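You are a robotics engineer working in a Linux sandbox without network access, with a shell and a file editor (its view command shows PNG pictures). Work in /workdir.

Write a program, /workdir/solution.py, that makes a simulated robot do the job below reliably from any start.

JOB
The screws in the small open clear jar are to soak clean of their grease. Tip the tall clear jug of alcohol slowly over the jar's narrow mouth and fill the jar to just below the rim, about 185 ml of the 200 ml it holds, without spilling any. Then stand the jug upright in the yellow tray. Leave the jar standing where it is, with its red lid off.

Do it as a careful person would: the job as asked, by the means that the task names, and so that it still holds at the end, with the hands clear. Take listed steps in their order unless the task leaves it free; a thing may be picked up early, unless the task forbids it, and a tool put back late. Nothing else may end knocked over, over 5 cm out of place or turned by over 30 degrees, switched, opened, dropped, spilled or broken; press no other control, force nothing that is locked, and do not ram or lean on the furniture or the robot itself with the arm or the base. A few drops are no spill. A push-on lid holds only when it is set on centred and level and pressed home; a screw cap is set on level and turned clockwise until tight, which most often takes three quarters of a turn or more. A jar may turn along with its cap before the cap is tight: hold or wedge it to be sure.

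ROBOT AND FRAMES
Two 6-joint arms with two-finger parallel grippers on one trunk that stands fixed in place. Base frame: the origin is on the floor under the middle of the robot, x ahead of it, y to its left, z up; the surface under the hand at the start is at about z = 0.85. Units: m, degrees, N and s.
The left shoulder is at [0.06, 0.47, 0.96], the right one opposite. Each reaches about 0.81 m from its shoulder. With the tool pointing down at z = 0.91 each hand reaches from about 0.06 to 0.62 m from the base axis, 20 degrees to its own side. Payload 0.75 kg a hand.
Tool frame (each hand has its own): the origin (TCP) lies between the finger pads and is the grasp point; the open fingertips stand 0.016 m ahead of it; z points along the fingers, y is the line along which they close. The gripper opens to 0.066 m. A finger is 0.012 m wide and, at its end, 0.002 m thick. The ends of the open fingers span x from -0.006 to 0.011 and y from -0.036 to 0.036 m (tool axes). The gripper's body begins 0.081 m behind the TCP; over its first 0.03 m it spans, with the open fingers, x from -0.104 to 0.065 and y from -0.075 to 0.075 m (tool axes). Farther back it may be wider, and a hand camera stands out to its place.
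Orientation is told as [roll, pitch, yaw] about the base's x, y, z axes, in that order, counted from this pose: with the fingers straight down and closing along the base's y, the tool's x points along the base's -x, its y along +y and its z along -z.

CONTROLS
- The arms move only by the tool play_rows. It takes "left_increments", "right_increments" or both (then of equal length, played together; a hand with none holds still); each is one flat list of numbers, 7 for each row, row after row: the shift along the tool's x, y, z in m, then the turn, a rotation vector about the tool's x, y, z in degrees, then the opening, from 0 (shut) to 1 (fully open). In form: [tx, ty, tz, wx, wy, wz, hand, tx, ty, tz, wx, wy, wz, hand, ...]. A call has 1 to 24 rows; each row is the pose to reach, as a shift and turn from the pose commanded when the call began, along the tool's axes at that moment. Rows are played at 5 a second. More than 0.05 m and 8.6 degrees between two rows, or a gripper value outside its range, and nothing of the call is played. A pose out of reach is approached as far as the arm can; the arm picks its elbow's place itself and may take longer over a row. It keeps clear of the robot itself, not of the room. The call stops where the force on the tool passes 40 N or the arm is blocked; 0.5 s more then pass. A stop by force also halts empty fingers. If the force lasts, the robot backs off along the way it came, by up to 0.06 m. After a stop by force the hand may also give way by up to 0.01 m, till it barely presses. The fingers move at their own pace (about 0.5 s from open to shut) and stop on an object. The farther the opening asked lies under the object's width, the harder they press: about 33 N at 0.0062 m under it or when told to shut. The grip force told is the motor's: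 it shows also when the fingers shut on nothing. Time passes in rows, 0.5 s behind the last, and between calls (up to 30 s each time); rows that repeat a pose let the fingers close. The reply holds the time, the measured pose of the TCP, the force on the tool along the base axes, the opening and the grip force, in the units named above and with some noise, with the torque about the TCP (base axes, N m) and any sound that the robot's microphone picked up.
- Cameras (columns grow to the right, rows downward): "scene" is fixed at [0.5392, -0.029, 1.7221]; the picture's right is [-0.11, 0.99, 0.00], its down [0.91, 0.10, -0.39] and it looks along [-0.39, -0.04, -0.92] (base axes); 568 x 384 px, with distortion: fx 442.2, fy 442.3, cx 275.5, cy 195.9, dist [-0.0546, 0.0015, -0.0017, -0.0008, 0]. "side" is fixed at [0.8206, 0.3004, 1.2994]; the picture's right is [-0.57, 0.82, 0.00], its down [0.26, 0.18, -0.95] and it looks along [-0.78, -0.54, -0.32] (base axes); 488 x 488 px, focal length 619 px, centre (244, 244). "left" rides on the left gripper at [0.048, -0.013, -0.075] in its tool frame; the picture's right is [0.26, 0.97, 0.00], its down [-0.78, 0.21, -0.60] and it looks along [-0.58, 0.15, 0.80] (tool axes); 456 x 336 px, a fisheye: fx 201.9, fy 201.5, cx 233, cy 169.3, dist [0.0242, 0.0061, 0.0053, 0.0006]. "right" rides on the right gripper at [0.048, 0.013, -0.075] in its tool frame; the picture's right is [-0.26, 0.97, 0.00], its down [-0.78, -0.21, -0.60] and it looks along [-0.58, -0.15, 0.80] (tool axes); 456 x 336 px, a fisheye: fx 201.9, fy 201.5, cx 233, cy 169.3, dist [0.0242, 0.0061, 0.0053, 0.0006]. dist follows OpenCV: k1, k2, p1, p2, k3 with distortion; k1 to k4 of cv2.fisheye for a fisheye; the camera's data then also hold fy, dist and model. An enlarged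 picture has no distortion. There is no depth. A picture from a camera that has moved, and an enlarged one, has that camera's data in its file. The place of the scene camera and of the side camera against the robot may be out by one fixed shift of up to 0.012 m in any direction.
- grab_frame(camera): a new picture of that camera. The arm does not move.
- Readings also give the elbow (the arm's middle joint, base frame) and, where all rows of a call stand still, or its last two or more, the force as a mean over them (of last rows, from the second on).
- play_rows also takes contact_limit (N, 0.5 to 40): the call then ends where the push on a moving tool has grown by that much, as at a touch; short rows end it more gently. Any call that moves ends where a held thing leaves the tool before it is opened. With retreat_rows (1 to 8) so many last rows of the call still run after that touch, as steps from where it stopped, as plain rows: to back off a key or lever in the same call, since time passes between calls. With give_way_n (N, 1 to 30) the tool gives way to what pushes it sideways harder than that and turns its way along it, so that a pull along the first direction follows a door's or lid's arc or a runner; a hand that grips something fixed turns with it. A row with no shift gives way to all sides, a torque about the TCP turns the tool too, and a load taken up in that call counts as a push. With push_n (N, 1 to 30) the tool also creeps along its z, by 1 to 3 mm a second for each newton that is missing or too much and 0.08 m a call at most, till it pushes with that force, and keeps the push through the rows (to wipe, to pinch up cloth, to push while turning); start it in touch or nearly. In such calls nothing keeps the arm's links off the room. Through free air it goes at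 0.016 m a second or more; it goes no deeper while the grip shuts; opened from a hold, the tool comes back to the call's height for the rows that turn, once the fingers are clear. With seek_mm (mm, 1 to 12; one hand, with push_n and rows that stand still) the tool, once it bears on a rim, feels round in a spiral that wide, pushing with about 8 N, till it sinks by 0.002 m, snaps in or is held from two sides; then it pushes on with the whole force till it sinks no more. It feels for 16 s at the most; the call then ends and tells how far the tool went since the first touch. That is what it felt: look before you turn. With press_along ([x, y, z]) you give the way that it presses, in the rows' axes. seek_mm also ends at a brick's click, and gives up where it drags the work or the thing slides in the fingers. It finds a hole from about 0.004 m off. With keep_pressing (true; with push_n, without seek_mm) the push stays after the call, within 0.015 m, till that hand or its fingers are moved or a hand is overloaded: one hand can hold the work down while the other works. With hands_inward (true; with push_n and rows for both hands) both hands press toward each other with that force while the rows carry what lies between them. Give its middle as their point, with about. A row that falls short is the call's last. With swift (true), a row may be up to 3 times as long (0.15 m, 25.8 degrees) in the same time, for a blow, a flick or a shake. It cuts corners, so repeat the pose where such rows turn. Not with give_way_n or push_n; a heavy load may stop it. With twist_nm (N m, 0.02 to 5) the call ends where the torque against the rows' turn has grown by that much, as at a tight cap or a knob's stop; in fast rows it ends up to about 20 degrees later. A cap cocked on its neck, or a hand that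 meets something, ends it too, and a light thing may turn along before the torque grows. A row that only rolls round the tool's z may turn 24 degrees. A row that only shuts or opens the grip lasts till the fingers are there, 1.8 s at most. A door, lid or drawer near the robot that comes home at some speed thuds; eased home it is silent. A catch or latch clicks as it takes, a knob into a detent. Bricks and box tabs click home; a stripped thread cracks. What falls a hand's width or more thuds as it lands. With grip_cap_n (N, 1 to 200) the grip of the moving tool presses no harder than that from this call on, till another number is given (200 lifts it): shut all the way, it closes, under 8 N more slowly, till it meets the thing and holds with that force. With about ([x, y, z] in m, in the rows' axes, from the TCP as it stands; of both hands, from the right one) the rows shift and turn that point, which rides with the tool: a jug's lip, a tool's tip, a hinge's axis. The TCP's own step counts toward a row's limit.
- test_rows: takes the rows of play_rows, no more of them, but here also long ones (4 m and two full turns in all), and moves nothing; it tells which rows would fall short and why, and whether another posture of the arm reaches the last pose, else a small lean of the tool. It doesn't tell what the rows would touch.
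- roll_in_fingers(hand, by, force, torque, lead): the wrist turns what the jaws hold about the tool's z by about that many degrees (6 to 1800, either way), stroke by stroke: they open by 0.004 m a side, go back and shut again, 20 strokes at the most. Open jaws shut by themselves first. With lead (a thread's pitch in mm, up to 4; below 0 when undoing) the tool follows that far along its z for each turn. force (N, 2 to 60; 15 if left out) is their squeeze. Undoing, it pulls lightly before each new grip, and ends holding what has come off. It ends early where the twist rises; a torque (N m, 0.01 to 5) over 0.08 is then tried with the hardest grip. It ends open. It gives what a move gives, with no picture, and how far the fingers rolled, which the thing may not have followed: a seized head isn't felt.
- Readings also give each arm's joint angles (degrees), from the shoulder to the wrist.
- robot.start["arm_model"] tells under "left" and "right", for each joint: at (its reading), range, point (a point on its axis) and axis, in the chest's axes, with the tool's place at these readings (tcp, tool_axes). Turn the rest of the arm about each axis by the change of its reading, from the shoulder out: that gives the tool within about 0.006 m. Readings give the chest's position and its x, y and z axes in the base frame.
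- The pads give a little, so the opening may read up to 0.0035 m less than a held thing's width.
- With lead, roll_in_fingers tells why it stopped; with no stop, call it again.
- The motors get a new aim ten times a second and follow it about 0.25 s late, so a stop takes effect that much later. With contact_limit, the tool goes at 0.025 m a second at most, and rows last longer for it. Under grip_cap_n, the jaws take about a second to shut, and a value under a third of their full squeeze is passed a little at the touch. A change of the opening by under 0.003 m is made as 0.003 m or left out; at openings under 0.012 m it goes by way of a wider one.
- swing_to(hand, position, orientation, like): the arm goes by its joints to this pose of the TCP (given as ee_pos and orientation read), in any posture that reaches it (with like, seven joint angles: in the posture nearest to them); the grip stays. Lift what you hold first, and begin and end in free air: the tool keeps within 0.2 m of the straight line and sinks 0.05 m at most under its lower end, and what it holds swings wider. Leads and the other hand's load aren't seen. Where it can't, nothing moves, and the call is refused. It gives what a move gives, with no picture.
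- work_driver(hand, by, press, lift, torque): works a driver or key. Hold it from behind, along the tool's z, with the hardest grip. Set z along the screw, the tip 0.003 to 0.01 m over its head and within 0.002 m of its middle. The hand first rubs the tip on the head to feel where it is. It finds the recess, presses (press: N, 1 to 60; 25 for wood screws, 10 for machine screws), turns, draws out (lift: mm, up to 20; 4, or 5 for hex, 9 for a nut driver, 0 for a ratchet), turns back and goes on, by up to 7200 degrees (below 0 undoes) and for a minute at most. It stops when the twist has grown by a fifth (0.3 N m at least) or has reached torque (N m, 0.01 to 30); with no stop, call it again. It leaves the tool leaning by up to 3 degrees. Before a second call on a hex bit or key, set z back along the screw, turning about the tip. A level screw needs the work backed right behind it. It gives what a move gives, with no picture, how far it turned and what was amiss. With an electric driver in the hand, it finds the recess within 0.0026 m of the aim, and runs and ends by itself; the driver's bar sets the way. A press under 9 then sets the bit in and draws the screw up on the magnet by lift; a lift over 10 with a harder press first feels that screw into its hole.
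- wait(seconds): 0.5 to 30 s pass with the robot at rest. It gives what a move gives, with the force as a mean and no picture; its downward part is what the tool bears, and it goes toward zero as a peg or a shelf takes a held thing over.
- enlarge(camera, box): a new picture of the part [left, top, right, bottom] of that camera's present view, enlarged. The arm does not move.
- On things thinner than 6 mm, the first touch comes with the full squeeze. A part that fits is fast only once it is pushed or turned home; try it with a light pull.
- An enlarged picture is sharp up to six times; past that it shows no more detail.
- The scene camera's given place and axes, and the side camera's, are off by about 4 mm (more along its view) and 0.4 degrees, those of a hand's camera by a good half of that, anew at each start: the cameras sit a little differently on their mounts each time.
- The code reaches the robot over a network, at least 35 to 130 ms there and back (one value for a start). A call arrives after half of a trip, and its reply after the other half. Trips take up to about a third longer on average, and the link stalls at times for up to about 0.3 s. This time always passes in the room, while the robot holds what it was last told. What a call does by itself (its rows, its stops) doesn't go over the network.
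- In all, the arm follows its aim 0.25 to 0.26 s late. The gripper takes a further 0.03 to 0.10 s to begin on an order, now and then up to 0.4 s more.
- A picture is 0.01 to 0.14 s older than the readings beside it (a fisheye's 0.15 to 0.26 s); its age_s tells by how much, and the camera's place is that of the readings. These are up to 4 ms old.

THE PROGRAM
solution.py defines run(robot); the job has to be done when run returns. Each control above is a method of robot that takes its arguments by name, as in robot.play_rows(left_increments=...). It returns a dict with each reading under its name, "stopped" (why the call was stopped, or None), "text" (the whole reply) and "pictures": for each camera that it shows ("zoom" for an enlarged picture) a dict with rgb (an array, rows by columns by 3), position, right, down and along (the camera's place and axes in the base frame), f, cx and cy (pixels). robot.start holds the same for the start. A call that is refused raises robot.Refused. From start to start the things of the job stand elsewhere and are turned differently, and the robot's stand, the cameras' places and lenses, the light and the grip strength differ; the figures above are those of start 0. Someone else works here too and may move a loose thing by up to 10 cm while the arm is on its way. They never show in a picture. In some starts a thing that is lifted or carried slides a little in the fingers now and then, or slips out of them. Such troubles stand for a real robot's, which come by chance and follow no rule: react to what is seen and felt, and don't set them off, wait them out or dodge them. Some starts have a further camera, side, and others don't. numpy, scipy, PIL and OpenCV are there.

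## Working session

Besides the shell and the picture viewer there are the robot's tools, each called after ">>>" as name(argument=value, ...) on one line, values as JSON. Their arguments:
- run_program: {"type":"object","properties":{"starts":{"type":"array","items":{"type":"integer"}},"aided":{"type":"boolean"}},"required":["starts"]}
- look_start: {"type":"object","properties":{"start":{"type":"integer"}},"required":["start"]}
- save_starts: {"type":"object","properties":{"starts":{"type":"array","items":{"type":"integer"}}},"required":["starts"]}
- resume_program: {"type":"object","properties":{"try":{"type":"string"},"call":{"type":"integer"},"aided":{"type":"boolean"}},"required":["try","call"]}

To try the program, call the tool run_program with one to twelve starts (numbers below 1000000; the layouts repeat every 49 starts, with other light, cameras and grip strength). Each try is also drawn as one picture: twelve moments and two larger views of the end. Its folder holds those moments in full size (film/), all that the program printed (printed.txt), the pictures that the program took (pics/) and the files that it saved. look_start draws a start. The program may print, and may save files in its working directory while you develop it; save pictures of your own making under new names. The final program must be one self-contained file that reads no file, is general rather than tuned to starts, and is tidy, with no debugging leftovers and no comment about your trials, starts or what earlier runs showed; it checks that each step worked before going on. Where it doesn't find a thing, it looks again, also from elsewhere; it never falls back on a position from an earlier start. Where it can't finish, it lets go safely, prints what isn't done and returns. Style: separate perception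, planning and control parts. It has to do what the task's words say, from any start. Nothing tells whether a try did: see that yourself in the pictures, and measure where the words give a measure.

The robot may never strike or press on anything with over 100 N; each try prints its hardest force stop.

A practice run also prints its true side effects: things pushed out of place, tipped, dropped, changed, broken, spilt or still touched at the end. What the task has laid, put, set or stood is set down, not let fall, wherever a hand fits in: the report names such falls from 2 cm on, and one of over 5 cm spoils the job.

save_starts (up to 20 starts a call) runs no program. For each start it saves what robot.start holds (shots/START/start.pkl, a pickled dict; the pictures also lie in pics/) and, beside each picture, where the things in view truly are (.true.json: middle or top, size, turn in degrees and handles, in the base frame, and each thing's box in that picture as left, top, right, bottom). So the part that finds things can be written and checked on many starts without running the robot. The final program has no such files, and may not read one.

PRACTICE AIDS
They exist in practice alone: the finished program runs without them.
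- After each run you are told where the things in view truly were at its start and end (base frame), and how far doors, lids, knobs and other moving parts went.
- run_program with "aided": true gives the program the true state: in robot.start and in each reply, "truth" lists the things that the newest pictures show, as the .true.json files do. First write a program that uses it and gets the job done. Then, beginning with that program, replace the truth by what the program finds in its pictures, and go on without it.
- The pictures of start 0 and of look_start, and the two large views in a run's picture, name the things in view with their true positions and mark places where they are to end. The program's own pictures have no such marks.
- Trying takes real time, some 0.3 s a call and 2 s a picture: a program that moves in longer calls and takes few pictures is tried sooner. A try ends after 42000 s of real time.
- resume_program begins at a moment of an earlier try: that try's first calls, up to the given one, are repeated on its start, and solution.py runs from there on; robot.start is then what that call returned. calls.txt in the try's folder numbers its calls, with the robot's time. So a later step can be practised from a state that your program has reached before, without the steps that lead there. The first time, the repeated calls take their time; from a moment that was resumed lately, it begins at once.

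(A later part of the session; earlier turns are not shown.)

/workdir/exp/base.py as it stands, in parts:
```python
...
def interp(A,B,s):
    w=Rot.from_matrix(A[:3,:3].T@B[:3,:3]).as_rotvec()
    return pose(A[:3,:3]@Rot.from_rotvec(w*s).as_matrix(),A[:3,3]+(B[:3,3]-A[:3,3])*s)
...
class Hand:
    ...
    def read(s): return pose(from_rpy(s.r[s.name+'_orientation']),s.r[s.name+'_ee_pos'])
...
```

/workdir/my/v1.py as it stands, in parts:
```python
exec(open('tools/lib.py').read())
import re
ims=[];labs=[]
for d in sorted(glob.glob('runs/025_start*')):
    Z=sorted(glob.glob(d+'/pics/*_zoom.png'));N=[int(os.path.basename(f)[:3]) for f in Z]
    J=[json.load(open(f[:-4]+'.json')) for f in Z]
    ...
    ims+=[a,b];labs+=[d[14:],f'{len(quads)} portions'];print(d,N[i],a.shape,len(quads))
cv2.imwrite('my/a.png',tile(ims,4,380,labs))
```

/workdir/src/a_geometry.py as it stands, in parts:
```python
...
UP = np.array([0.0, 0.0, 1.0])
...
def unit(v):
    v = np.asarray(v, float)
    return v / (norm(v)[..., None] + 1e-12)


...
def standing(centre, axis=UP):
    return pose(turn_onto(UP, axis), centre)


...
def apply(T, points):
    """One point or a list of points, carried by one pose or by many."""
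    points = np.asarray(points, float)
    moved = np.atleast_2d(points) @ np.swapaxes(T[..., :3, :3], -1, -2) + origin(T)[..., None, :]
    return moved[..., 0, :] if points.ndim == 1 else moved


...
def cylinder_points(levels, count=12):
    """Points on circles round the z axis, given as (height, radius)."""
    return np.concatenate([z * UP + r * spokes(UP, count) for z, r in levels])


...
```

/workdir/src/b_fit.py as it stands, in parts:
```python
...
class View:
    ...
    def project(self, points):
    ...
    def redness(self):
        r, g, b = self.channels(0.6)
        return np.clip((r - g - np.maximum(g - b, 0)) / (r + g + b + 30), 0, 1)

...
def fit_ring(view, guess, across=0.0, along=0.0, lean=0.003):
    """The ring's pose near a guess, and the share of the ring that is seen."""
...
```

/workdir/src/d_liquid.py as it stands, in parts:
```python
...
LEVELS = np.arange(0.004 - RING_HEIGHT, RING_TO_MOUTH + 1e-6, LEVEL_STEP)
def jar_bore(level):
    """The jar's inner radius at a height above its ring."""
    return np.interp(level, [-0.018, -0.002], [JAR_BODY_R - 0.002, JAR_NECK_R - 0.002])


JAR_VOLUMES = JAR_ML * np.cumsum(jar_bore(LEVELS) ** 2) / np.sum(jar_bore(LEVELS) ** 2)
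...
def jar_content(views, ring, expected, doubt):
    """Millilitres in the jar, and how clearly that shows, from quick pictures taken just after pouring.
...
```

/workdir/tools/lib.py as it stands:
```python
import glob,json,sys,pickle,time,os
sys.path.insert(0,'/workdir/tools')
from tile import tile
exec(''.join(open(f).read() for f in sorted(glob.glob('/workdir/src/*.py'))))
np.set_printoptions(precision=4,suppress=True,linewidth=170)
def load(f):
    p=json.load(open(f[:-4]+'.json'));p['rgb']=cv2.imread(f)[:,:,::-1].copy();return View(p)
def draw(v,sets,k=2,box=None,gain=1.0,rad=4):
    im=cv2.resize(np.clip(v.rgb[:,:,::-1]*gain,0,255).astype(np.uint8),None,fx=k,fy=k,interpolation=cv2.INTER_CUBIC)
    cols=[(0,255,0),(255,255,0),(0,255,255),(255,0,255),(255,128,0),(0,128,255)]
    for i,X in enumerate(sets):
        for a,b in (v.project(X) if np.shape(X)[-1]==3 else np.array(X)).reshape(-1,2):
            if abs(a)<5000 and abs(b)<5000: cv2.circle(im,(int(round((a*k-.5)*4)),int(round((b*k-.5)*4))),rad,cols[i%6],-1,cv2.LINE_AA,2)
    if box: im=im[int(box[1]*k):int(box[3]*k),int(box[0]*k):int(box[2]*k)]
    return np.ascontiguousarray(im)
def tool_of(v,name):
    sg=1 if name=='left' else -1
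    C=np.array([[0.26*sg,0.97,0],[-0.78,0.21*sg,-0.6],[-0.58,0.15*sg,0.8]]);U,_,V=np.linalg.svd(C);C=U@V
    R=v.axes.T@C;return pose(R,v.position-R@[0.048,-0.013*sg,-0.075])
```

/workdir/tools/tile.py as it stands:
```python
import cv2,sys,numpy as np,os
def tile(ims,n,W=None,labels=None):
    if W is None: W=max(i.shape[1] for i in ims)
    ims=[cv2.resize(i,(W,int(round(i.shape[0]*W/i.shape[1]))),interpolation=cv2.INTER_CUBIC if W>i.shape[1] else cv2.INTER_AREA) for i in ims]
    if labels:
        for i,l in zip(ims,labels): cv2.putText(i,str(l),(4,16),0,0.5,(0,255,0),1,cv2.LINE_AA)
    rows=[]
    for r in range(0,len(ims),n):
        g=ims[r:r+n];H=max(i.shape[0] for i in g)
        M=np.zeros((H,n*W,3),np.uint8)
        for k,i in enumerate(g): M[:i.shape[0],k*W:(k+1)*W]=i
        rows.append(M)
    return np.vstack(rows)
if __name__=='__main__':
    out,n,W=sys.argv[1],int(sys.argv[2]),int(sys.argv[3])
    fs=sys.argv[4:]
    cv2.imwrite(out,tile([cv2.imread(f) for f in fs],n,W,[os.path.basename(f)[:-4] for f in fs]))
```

```bash
cd /workdir; cat > my/v2.py <<'E'
exec(open('tools/lib.py').read())
ims=[];labs=[]
for d in sorted(glob.glob('runs/025_start*')):
    Z=sorted(glob.glob(d+'/pics/*_zoom.png'));Z=[f for f in Z if json.load(open(f[:-4]+'.json'))['position'][2]<1.25]
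    V=[load(f) for f in Z[-4:]];v=V[0]
    red=v.redness();best=None
    # the ring, sought along the line of sight through the picture's middle
    ray=unit(v.rays(np.array([[228.,228.]]))[0]) if hasattr(v,'rays') else v.axes[2]
    for r in np.arange(0.2,0.42,0.02):
        g=standing(v.position+r*ray+0.015*UP);R,s=fit_ring(v,g,0.015,0.02,0.12)
        if best is None or s>best[1]: best=R,s
    R,s=best;R,s=fit_ring(v,R,0.004,0.01,0.1)
    a=np.mean([w.rgb for w in V],0)[:,:,::-1];a=np.clip(a*140/a.mean(),0,255).astype(np.uint8)
    a=cv2.resize(a,None,fx=2,fy=2,interpolation=cv2.INTER_CUBIC);b=a.copy()
    for ml,c in ((185,(0,255,0)),(200,(255,0,255))):
        h=np.interp(ml,JAR_VOLUMES,LEVELS)
        for p in v.project(apply(R,cylinder_points([(h,jar_bore(h))],48))): cv2.circle(b,tuple(np.int32(p*2)),2,c,-1)
    c=np.int32(v.project(apply(R,0.002*UP))*2);cut=lambda i: cv2.getRectSubPix(i,(520,400),(float(c[0]),float(c[1])))[::-1,::-1].copy()
    ims+=[cut(a),cut(b)];labs+=[d[14:],'185 green, rim magenta'];print(d,[os.path.basename(f)[:3] for f in Z[-4:]],round(s,2),np.round(jar_content(V,R,185,1000),2))
cv2.imwrite('my/a.png',tile(ims,4,400,labs))
E
python my/v2.py
```

```text
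runs/025_start186526 ['074', '075', '076', '077'] 0.0 [185.27   0.  ]
runs/025_start214747 ['063', '065', '066', '067'] 0.0 [185.27   0.  ]
runs/025_start24262 ['107', '108', '109', '111'] 0.0 [185.27   0.  ]
runs/025_start243468 ['252', '253', '254', '255'] 0.0 [185.27   0.  ]
runs/025_start296284 ['061', '063', '064', '065'] 0.0 [185.27   0.  ]
runs/025_start56930 ['065', '066', '067', '068'] 0.0 [185.27   0.  ]
runs/025_start594029 ['064', '065', '066', '067'] 0.0 [185.27   0.  ]
runs/025_start732059 ['068', '069', '071', '072'] 0.0 [185.27   0.  ]
runs/025_start915109 ['132', '133', '134', '135'] 0.0 [185.27   0.  ]
runs/025_start936066 ['059', '060', '062', '063'] 0.0 [185.27   0.  ]
```

View /workdir/my/a.png

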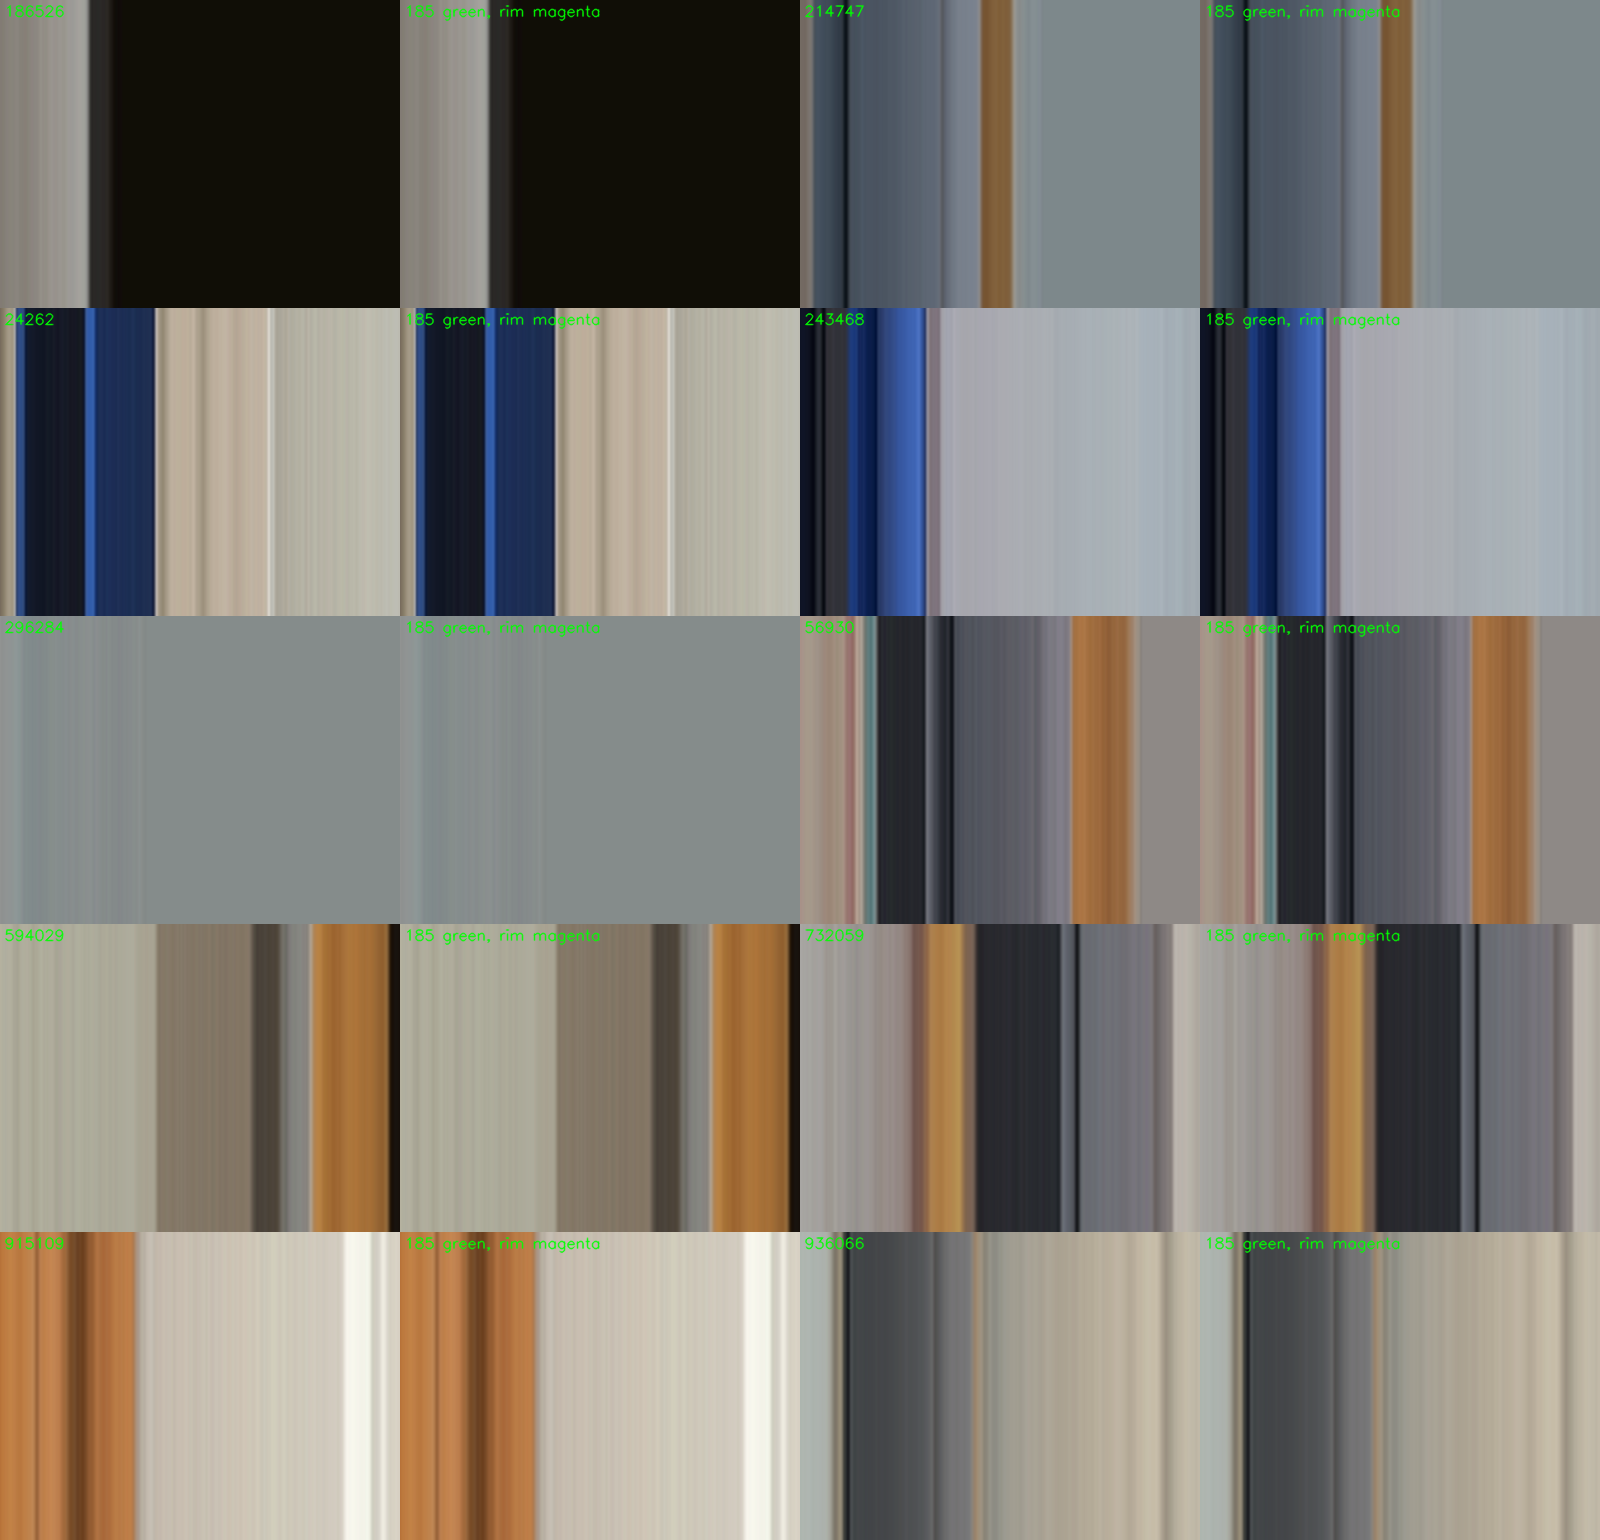

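```bash
cd /workdir; sed -n 1,75p src/b_fit.py | grep -n "def \|self\.\(axes\|cx\|f\) " 
```

```text
7:    def __init__(self, picture):
11:        self.axes = unit(np.array([picture["right"], picture["down"], picture["along"]], float))
12:        self.f = np.array([picture["f"], picture.get("fy") or picture["f"]], float)
17:    def project(self, points):
34:        return xy * self.f + self.centre
36:    def pose(self):
39:    def move(self, change):
40:        self.position, self.axes = apply(change, self.position), self.axes @ change[:3, :3].T
42:    def doubt(self):
46:    def at_height(self, point, z):
50:    def pixels_per_metre(self, point):
53:    def inside(self, uv, margin=1.0):
56:    def box_around(self, point, reach):
62:    def channels(self, blur):
65:    def redness(self):
69:    def tints(self):
74:    def lit(self):
```

```bash
cd /workdir; python - <<'E'
s=open('my/v2.py').read()
a=s.index("    ray=unit(");b=s.index("    for r in np.arange")
s=s[:a]+"    j=json.load(open(Z[-4][:-4]+'.json'));ray=unit(np.array(j['along'])+(228-j['cx'])/j['f']*np.array(j['right'])+(228-j['cy'])/j['f']*np.array(j['down']))\n"+s[b:]
open('my/v2.py','w').write(s)
E
python my/v2.py
```

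```text
runs/025_start186526 ['074', '075', '076', '077'] 0.72 [181.17   0.02]
runs/025_start214747 ['063', '065', '066', '067'] 0.64 [186.08   0.41]
runs/025_start24262 ['107', '108', '109', '111'] 0.82 [110.04   0.02]
runs/025_start243468 ['252', '253', '254', '255'] 0.64 [184.45   0.46]
runs/025_start296284 ['061', '063', '064', '065'] 0.65 [181.99   0.35]
runs/025_start56930 ['065', '066', '067', '068'] 0.64 [182.81   0.45]
runs/025_start594029 ['064', '065', '066', '067'] 0.64 [180.35   0.29]
runs/025_start732059 ['068', '069', '071', '072'] 0.64 [186.08   0.47]
runs/025_start915109 ['132', '133', '134', '135'] 0.64 [183.63   0.4 ]
runs/025_start936066 ['059', '060', '062', '063'] 0.64 [185.27   0.44]
```

View /workdir/my/a.png

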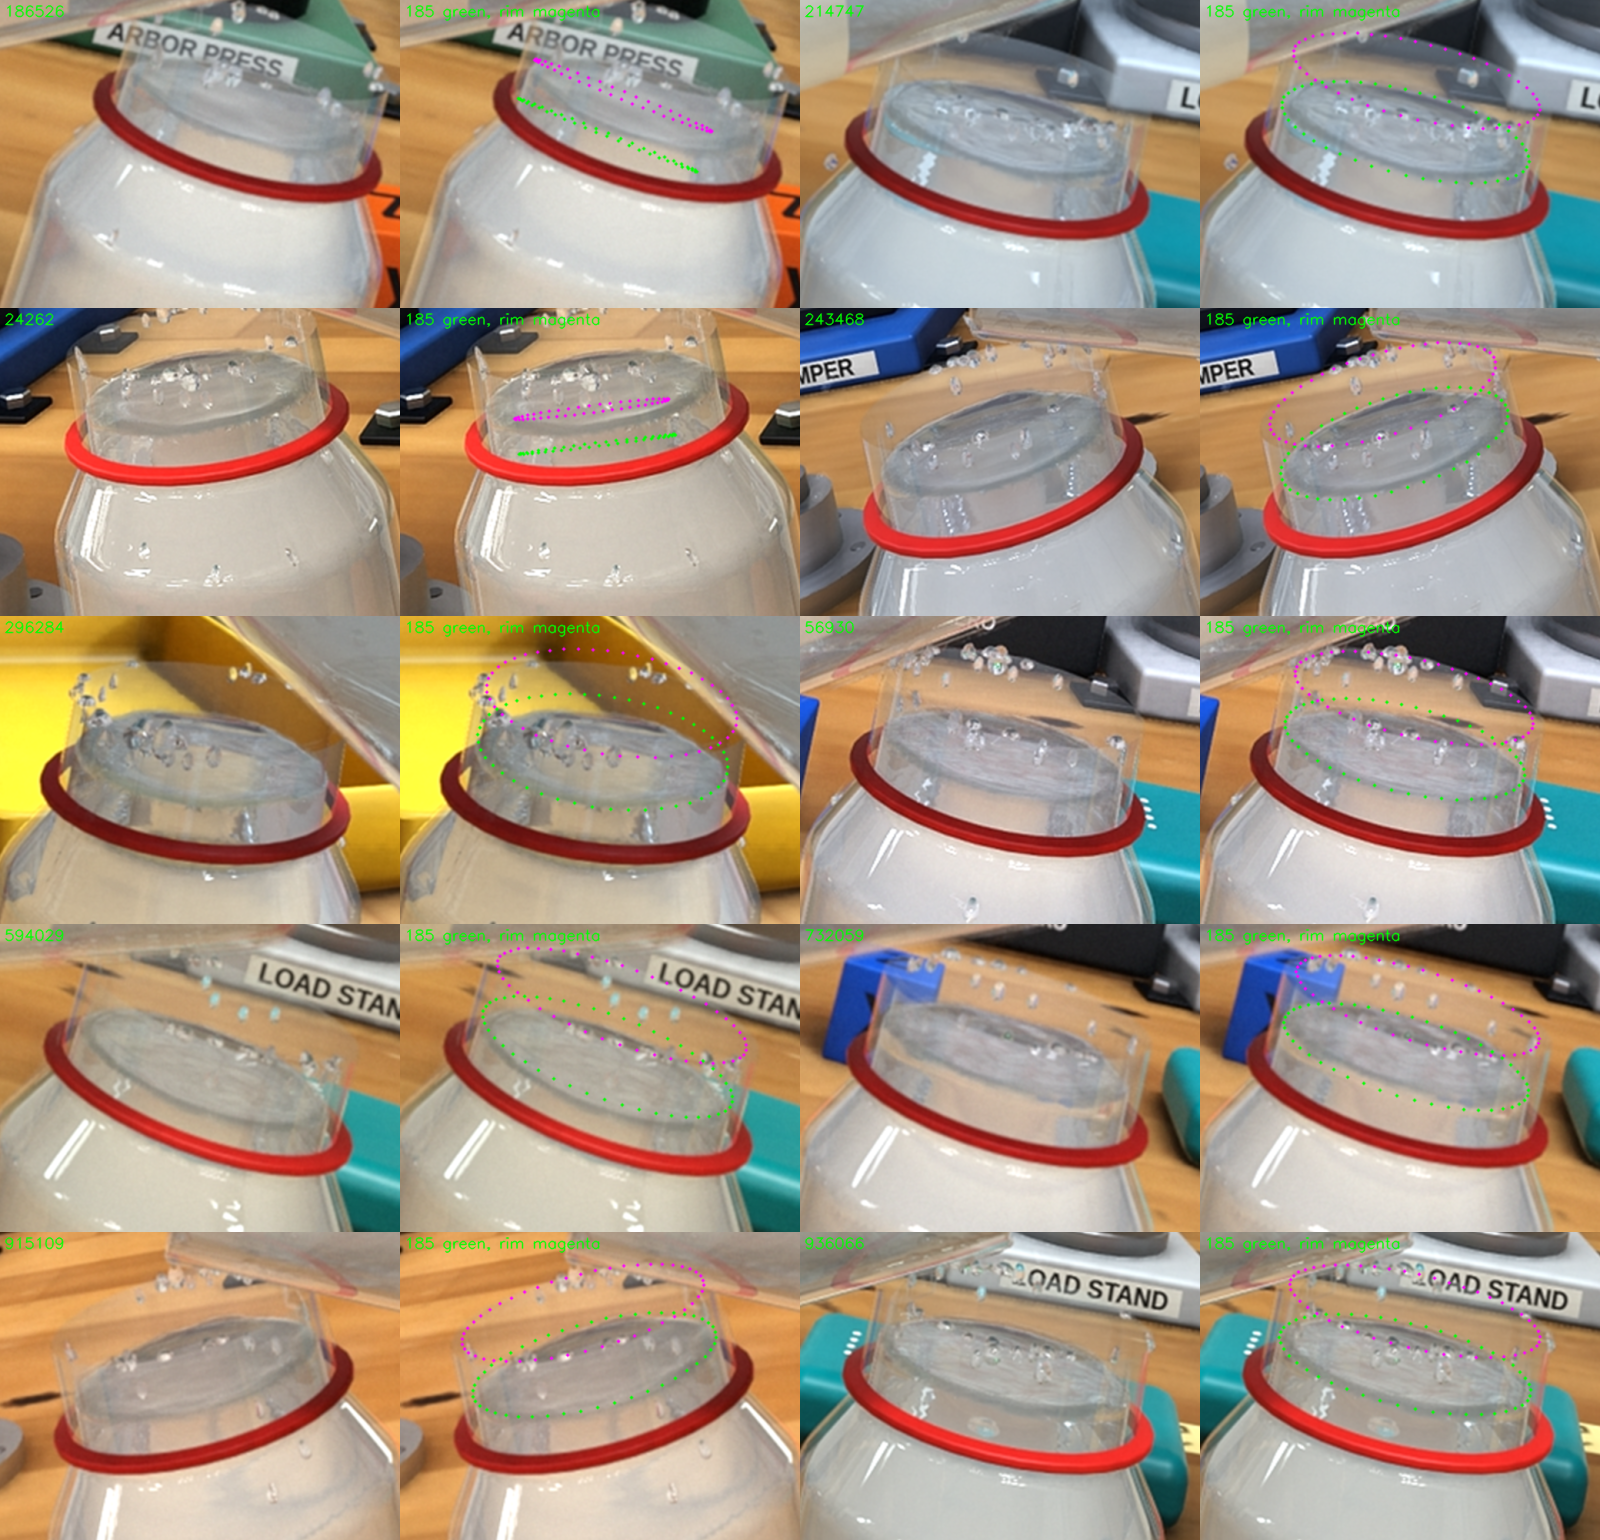

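```bash
cd /workdir; cmp solution.py runs/025_start915109/solution.py && echo same; grep -nE "open\(|pickle|json|truth|imwrite|imread|log\(|TODO|debug" solution.py; grep -n "print(" solution.py; grep -n "^# ====" solution.py
```

```text
same
247:        return np.dstack([(2 * g - r - b) / (r + g + b), np.log(b / r)])
385:    image = np.log(cv2.GaussianBlur(view.rgb, (0, 0), blur) + 20)
667:    image = np.log(view.channels(0.8)[0] + 20)
691:    frames = np.array([np.log(cv2.GaussianBlur(view.rgb, (0, 0), 1.2) + 20) for view in views])
1918:                print("Pouring from another direction, because", setback)
1991:                print("The hands are not yet free, because", setback)
2003:        print("\n".join(faults) or f"Done: the jar holds {amount} and the jug stands in the tray.")
2012:            print("A step failed, because", setback)
17:# ================================================================ the things
27:# ================================================================ geometry
177:# ================================================================ perception: pictures and outline fits
319:# ================================================================ perception: the jar, by the red ring on its neck
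354:# ================================================================ perception: the jug, by its outline
446:# ================================================================ perception: the lip over the jar
508:# ================================================================ perception: the bench as a whole
630:# ================================================================ perception: the liquid
722:# ================================================================ planning: the arms
841:# ================================================================ planning: holding and carrying the jug
976:# ================================================================ planning: the pour
1122:# ================================================================ planning: which hand does what
1257:# ================================================================ control: one arm
1420:# ================================================================ control: looking over the bench
1487:# ================================================================ control: the jug in a hand
1694:# ================================================================ control: the pour
1923:# ================================================================ control: the job
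```

View /workdir/runs/025_start915109/film.png

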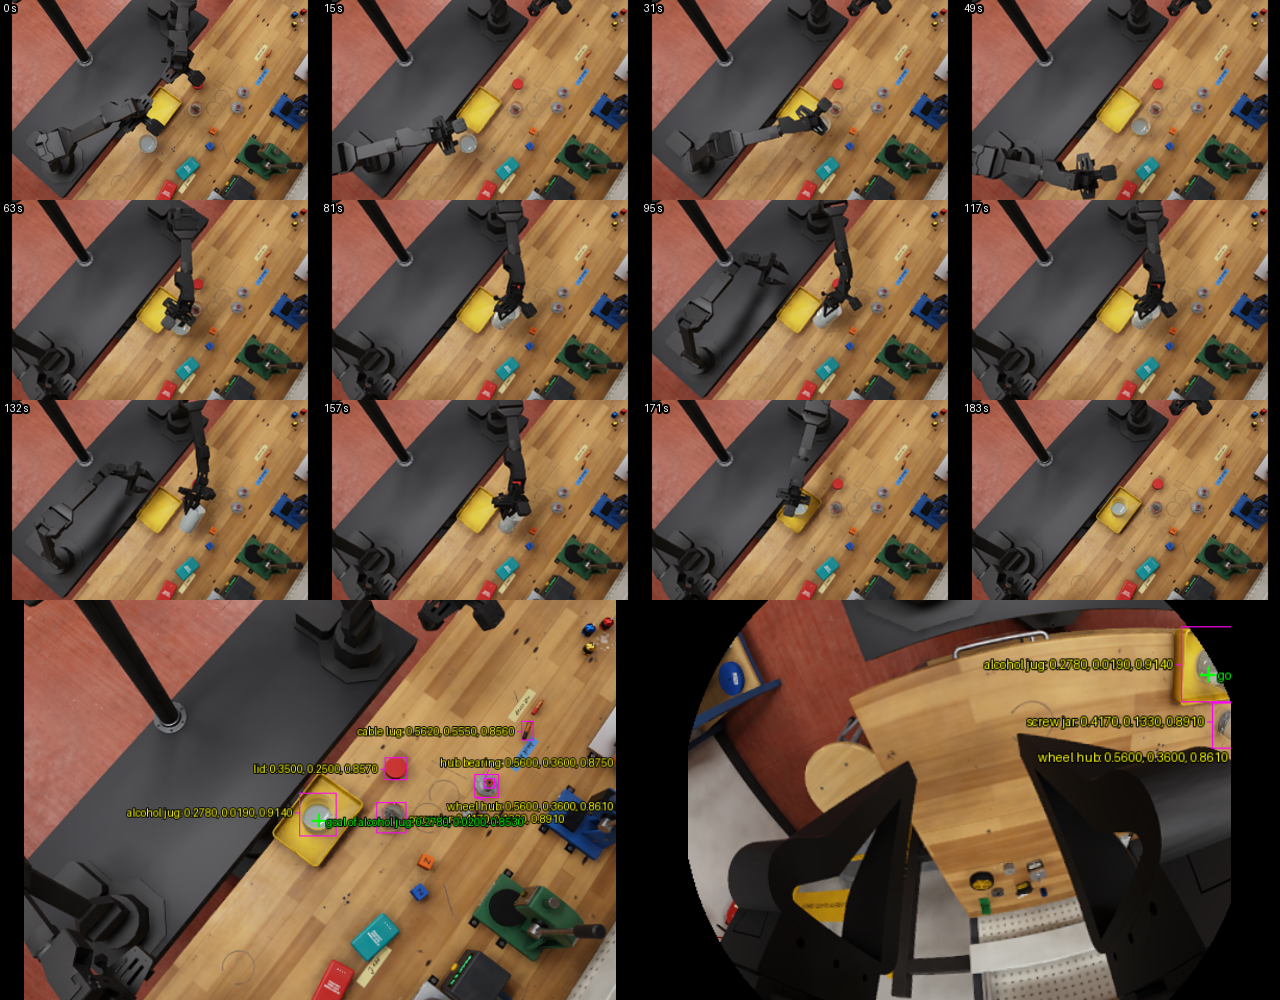

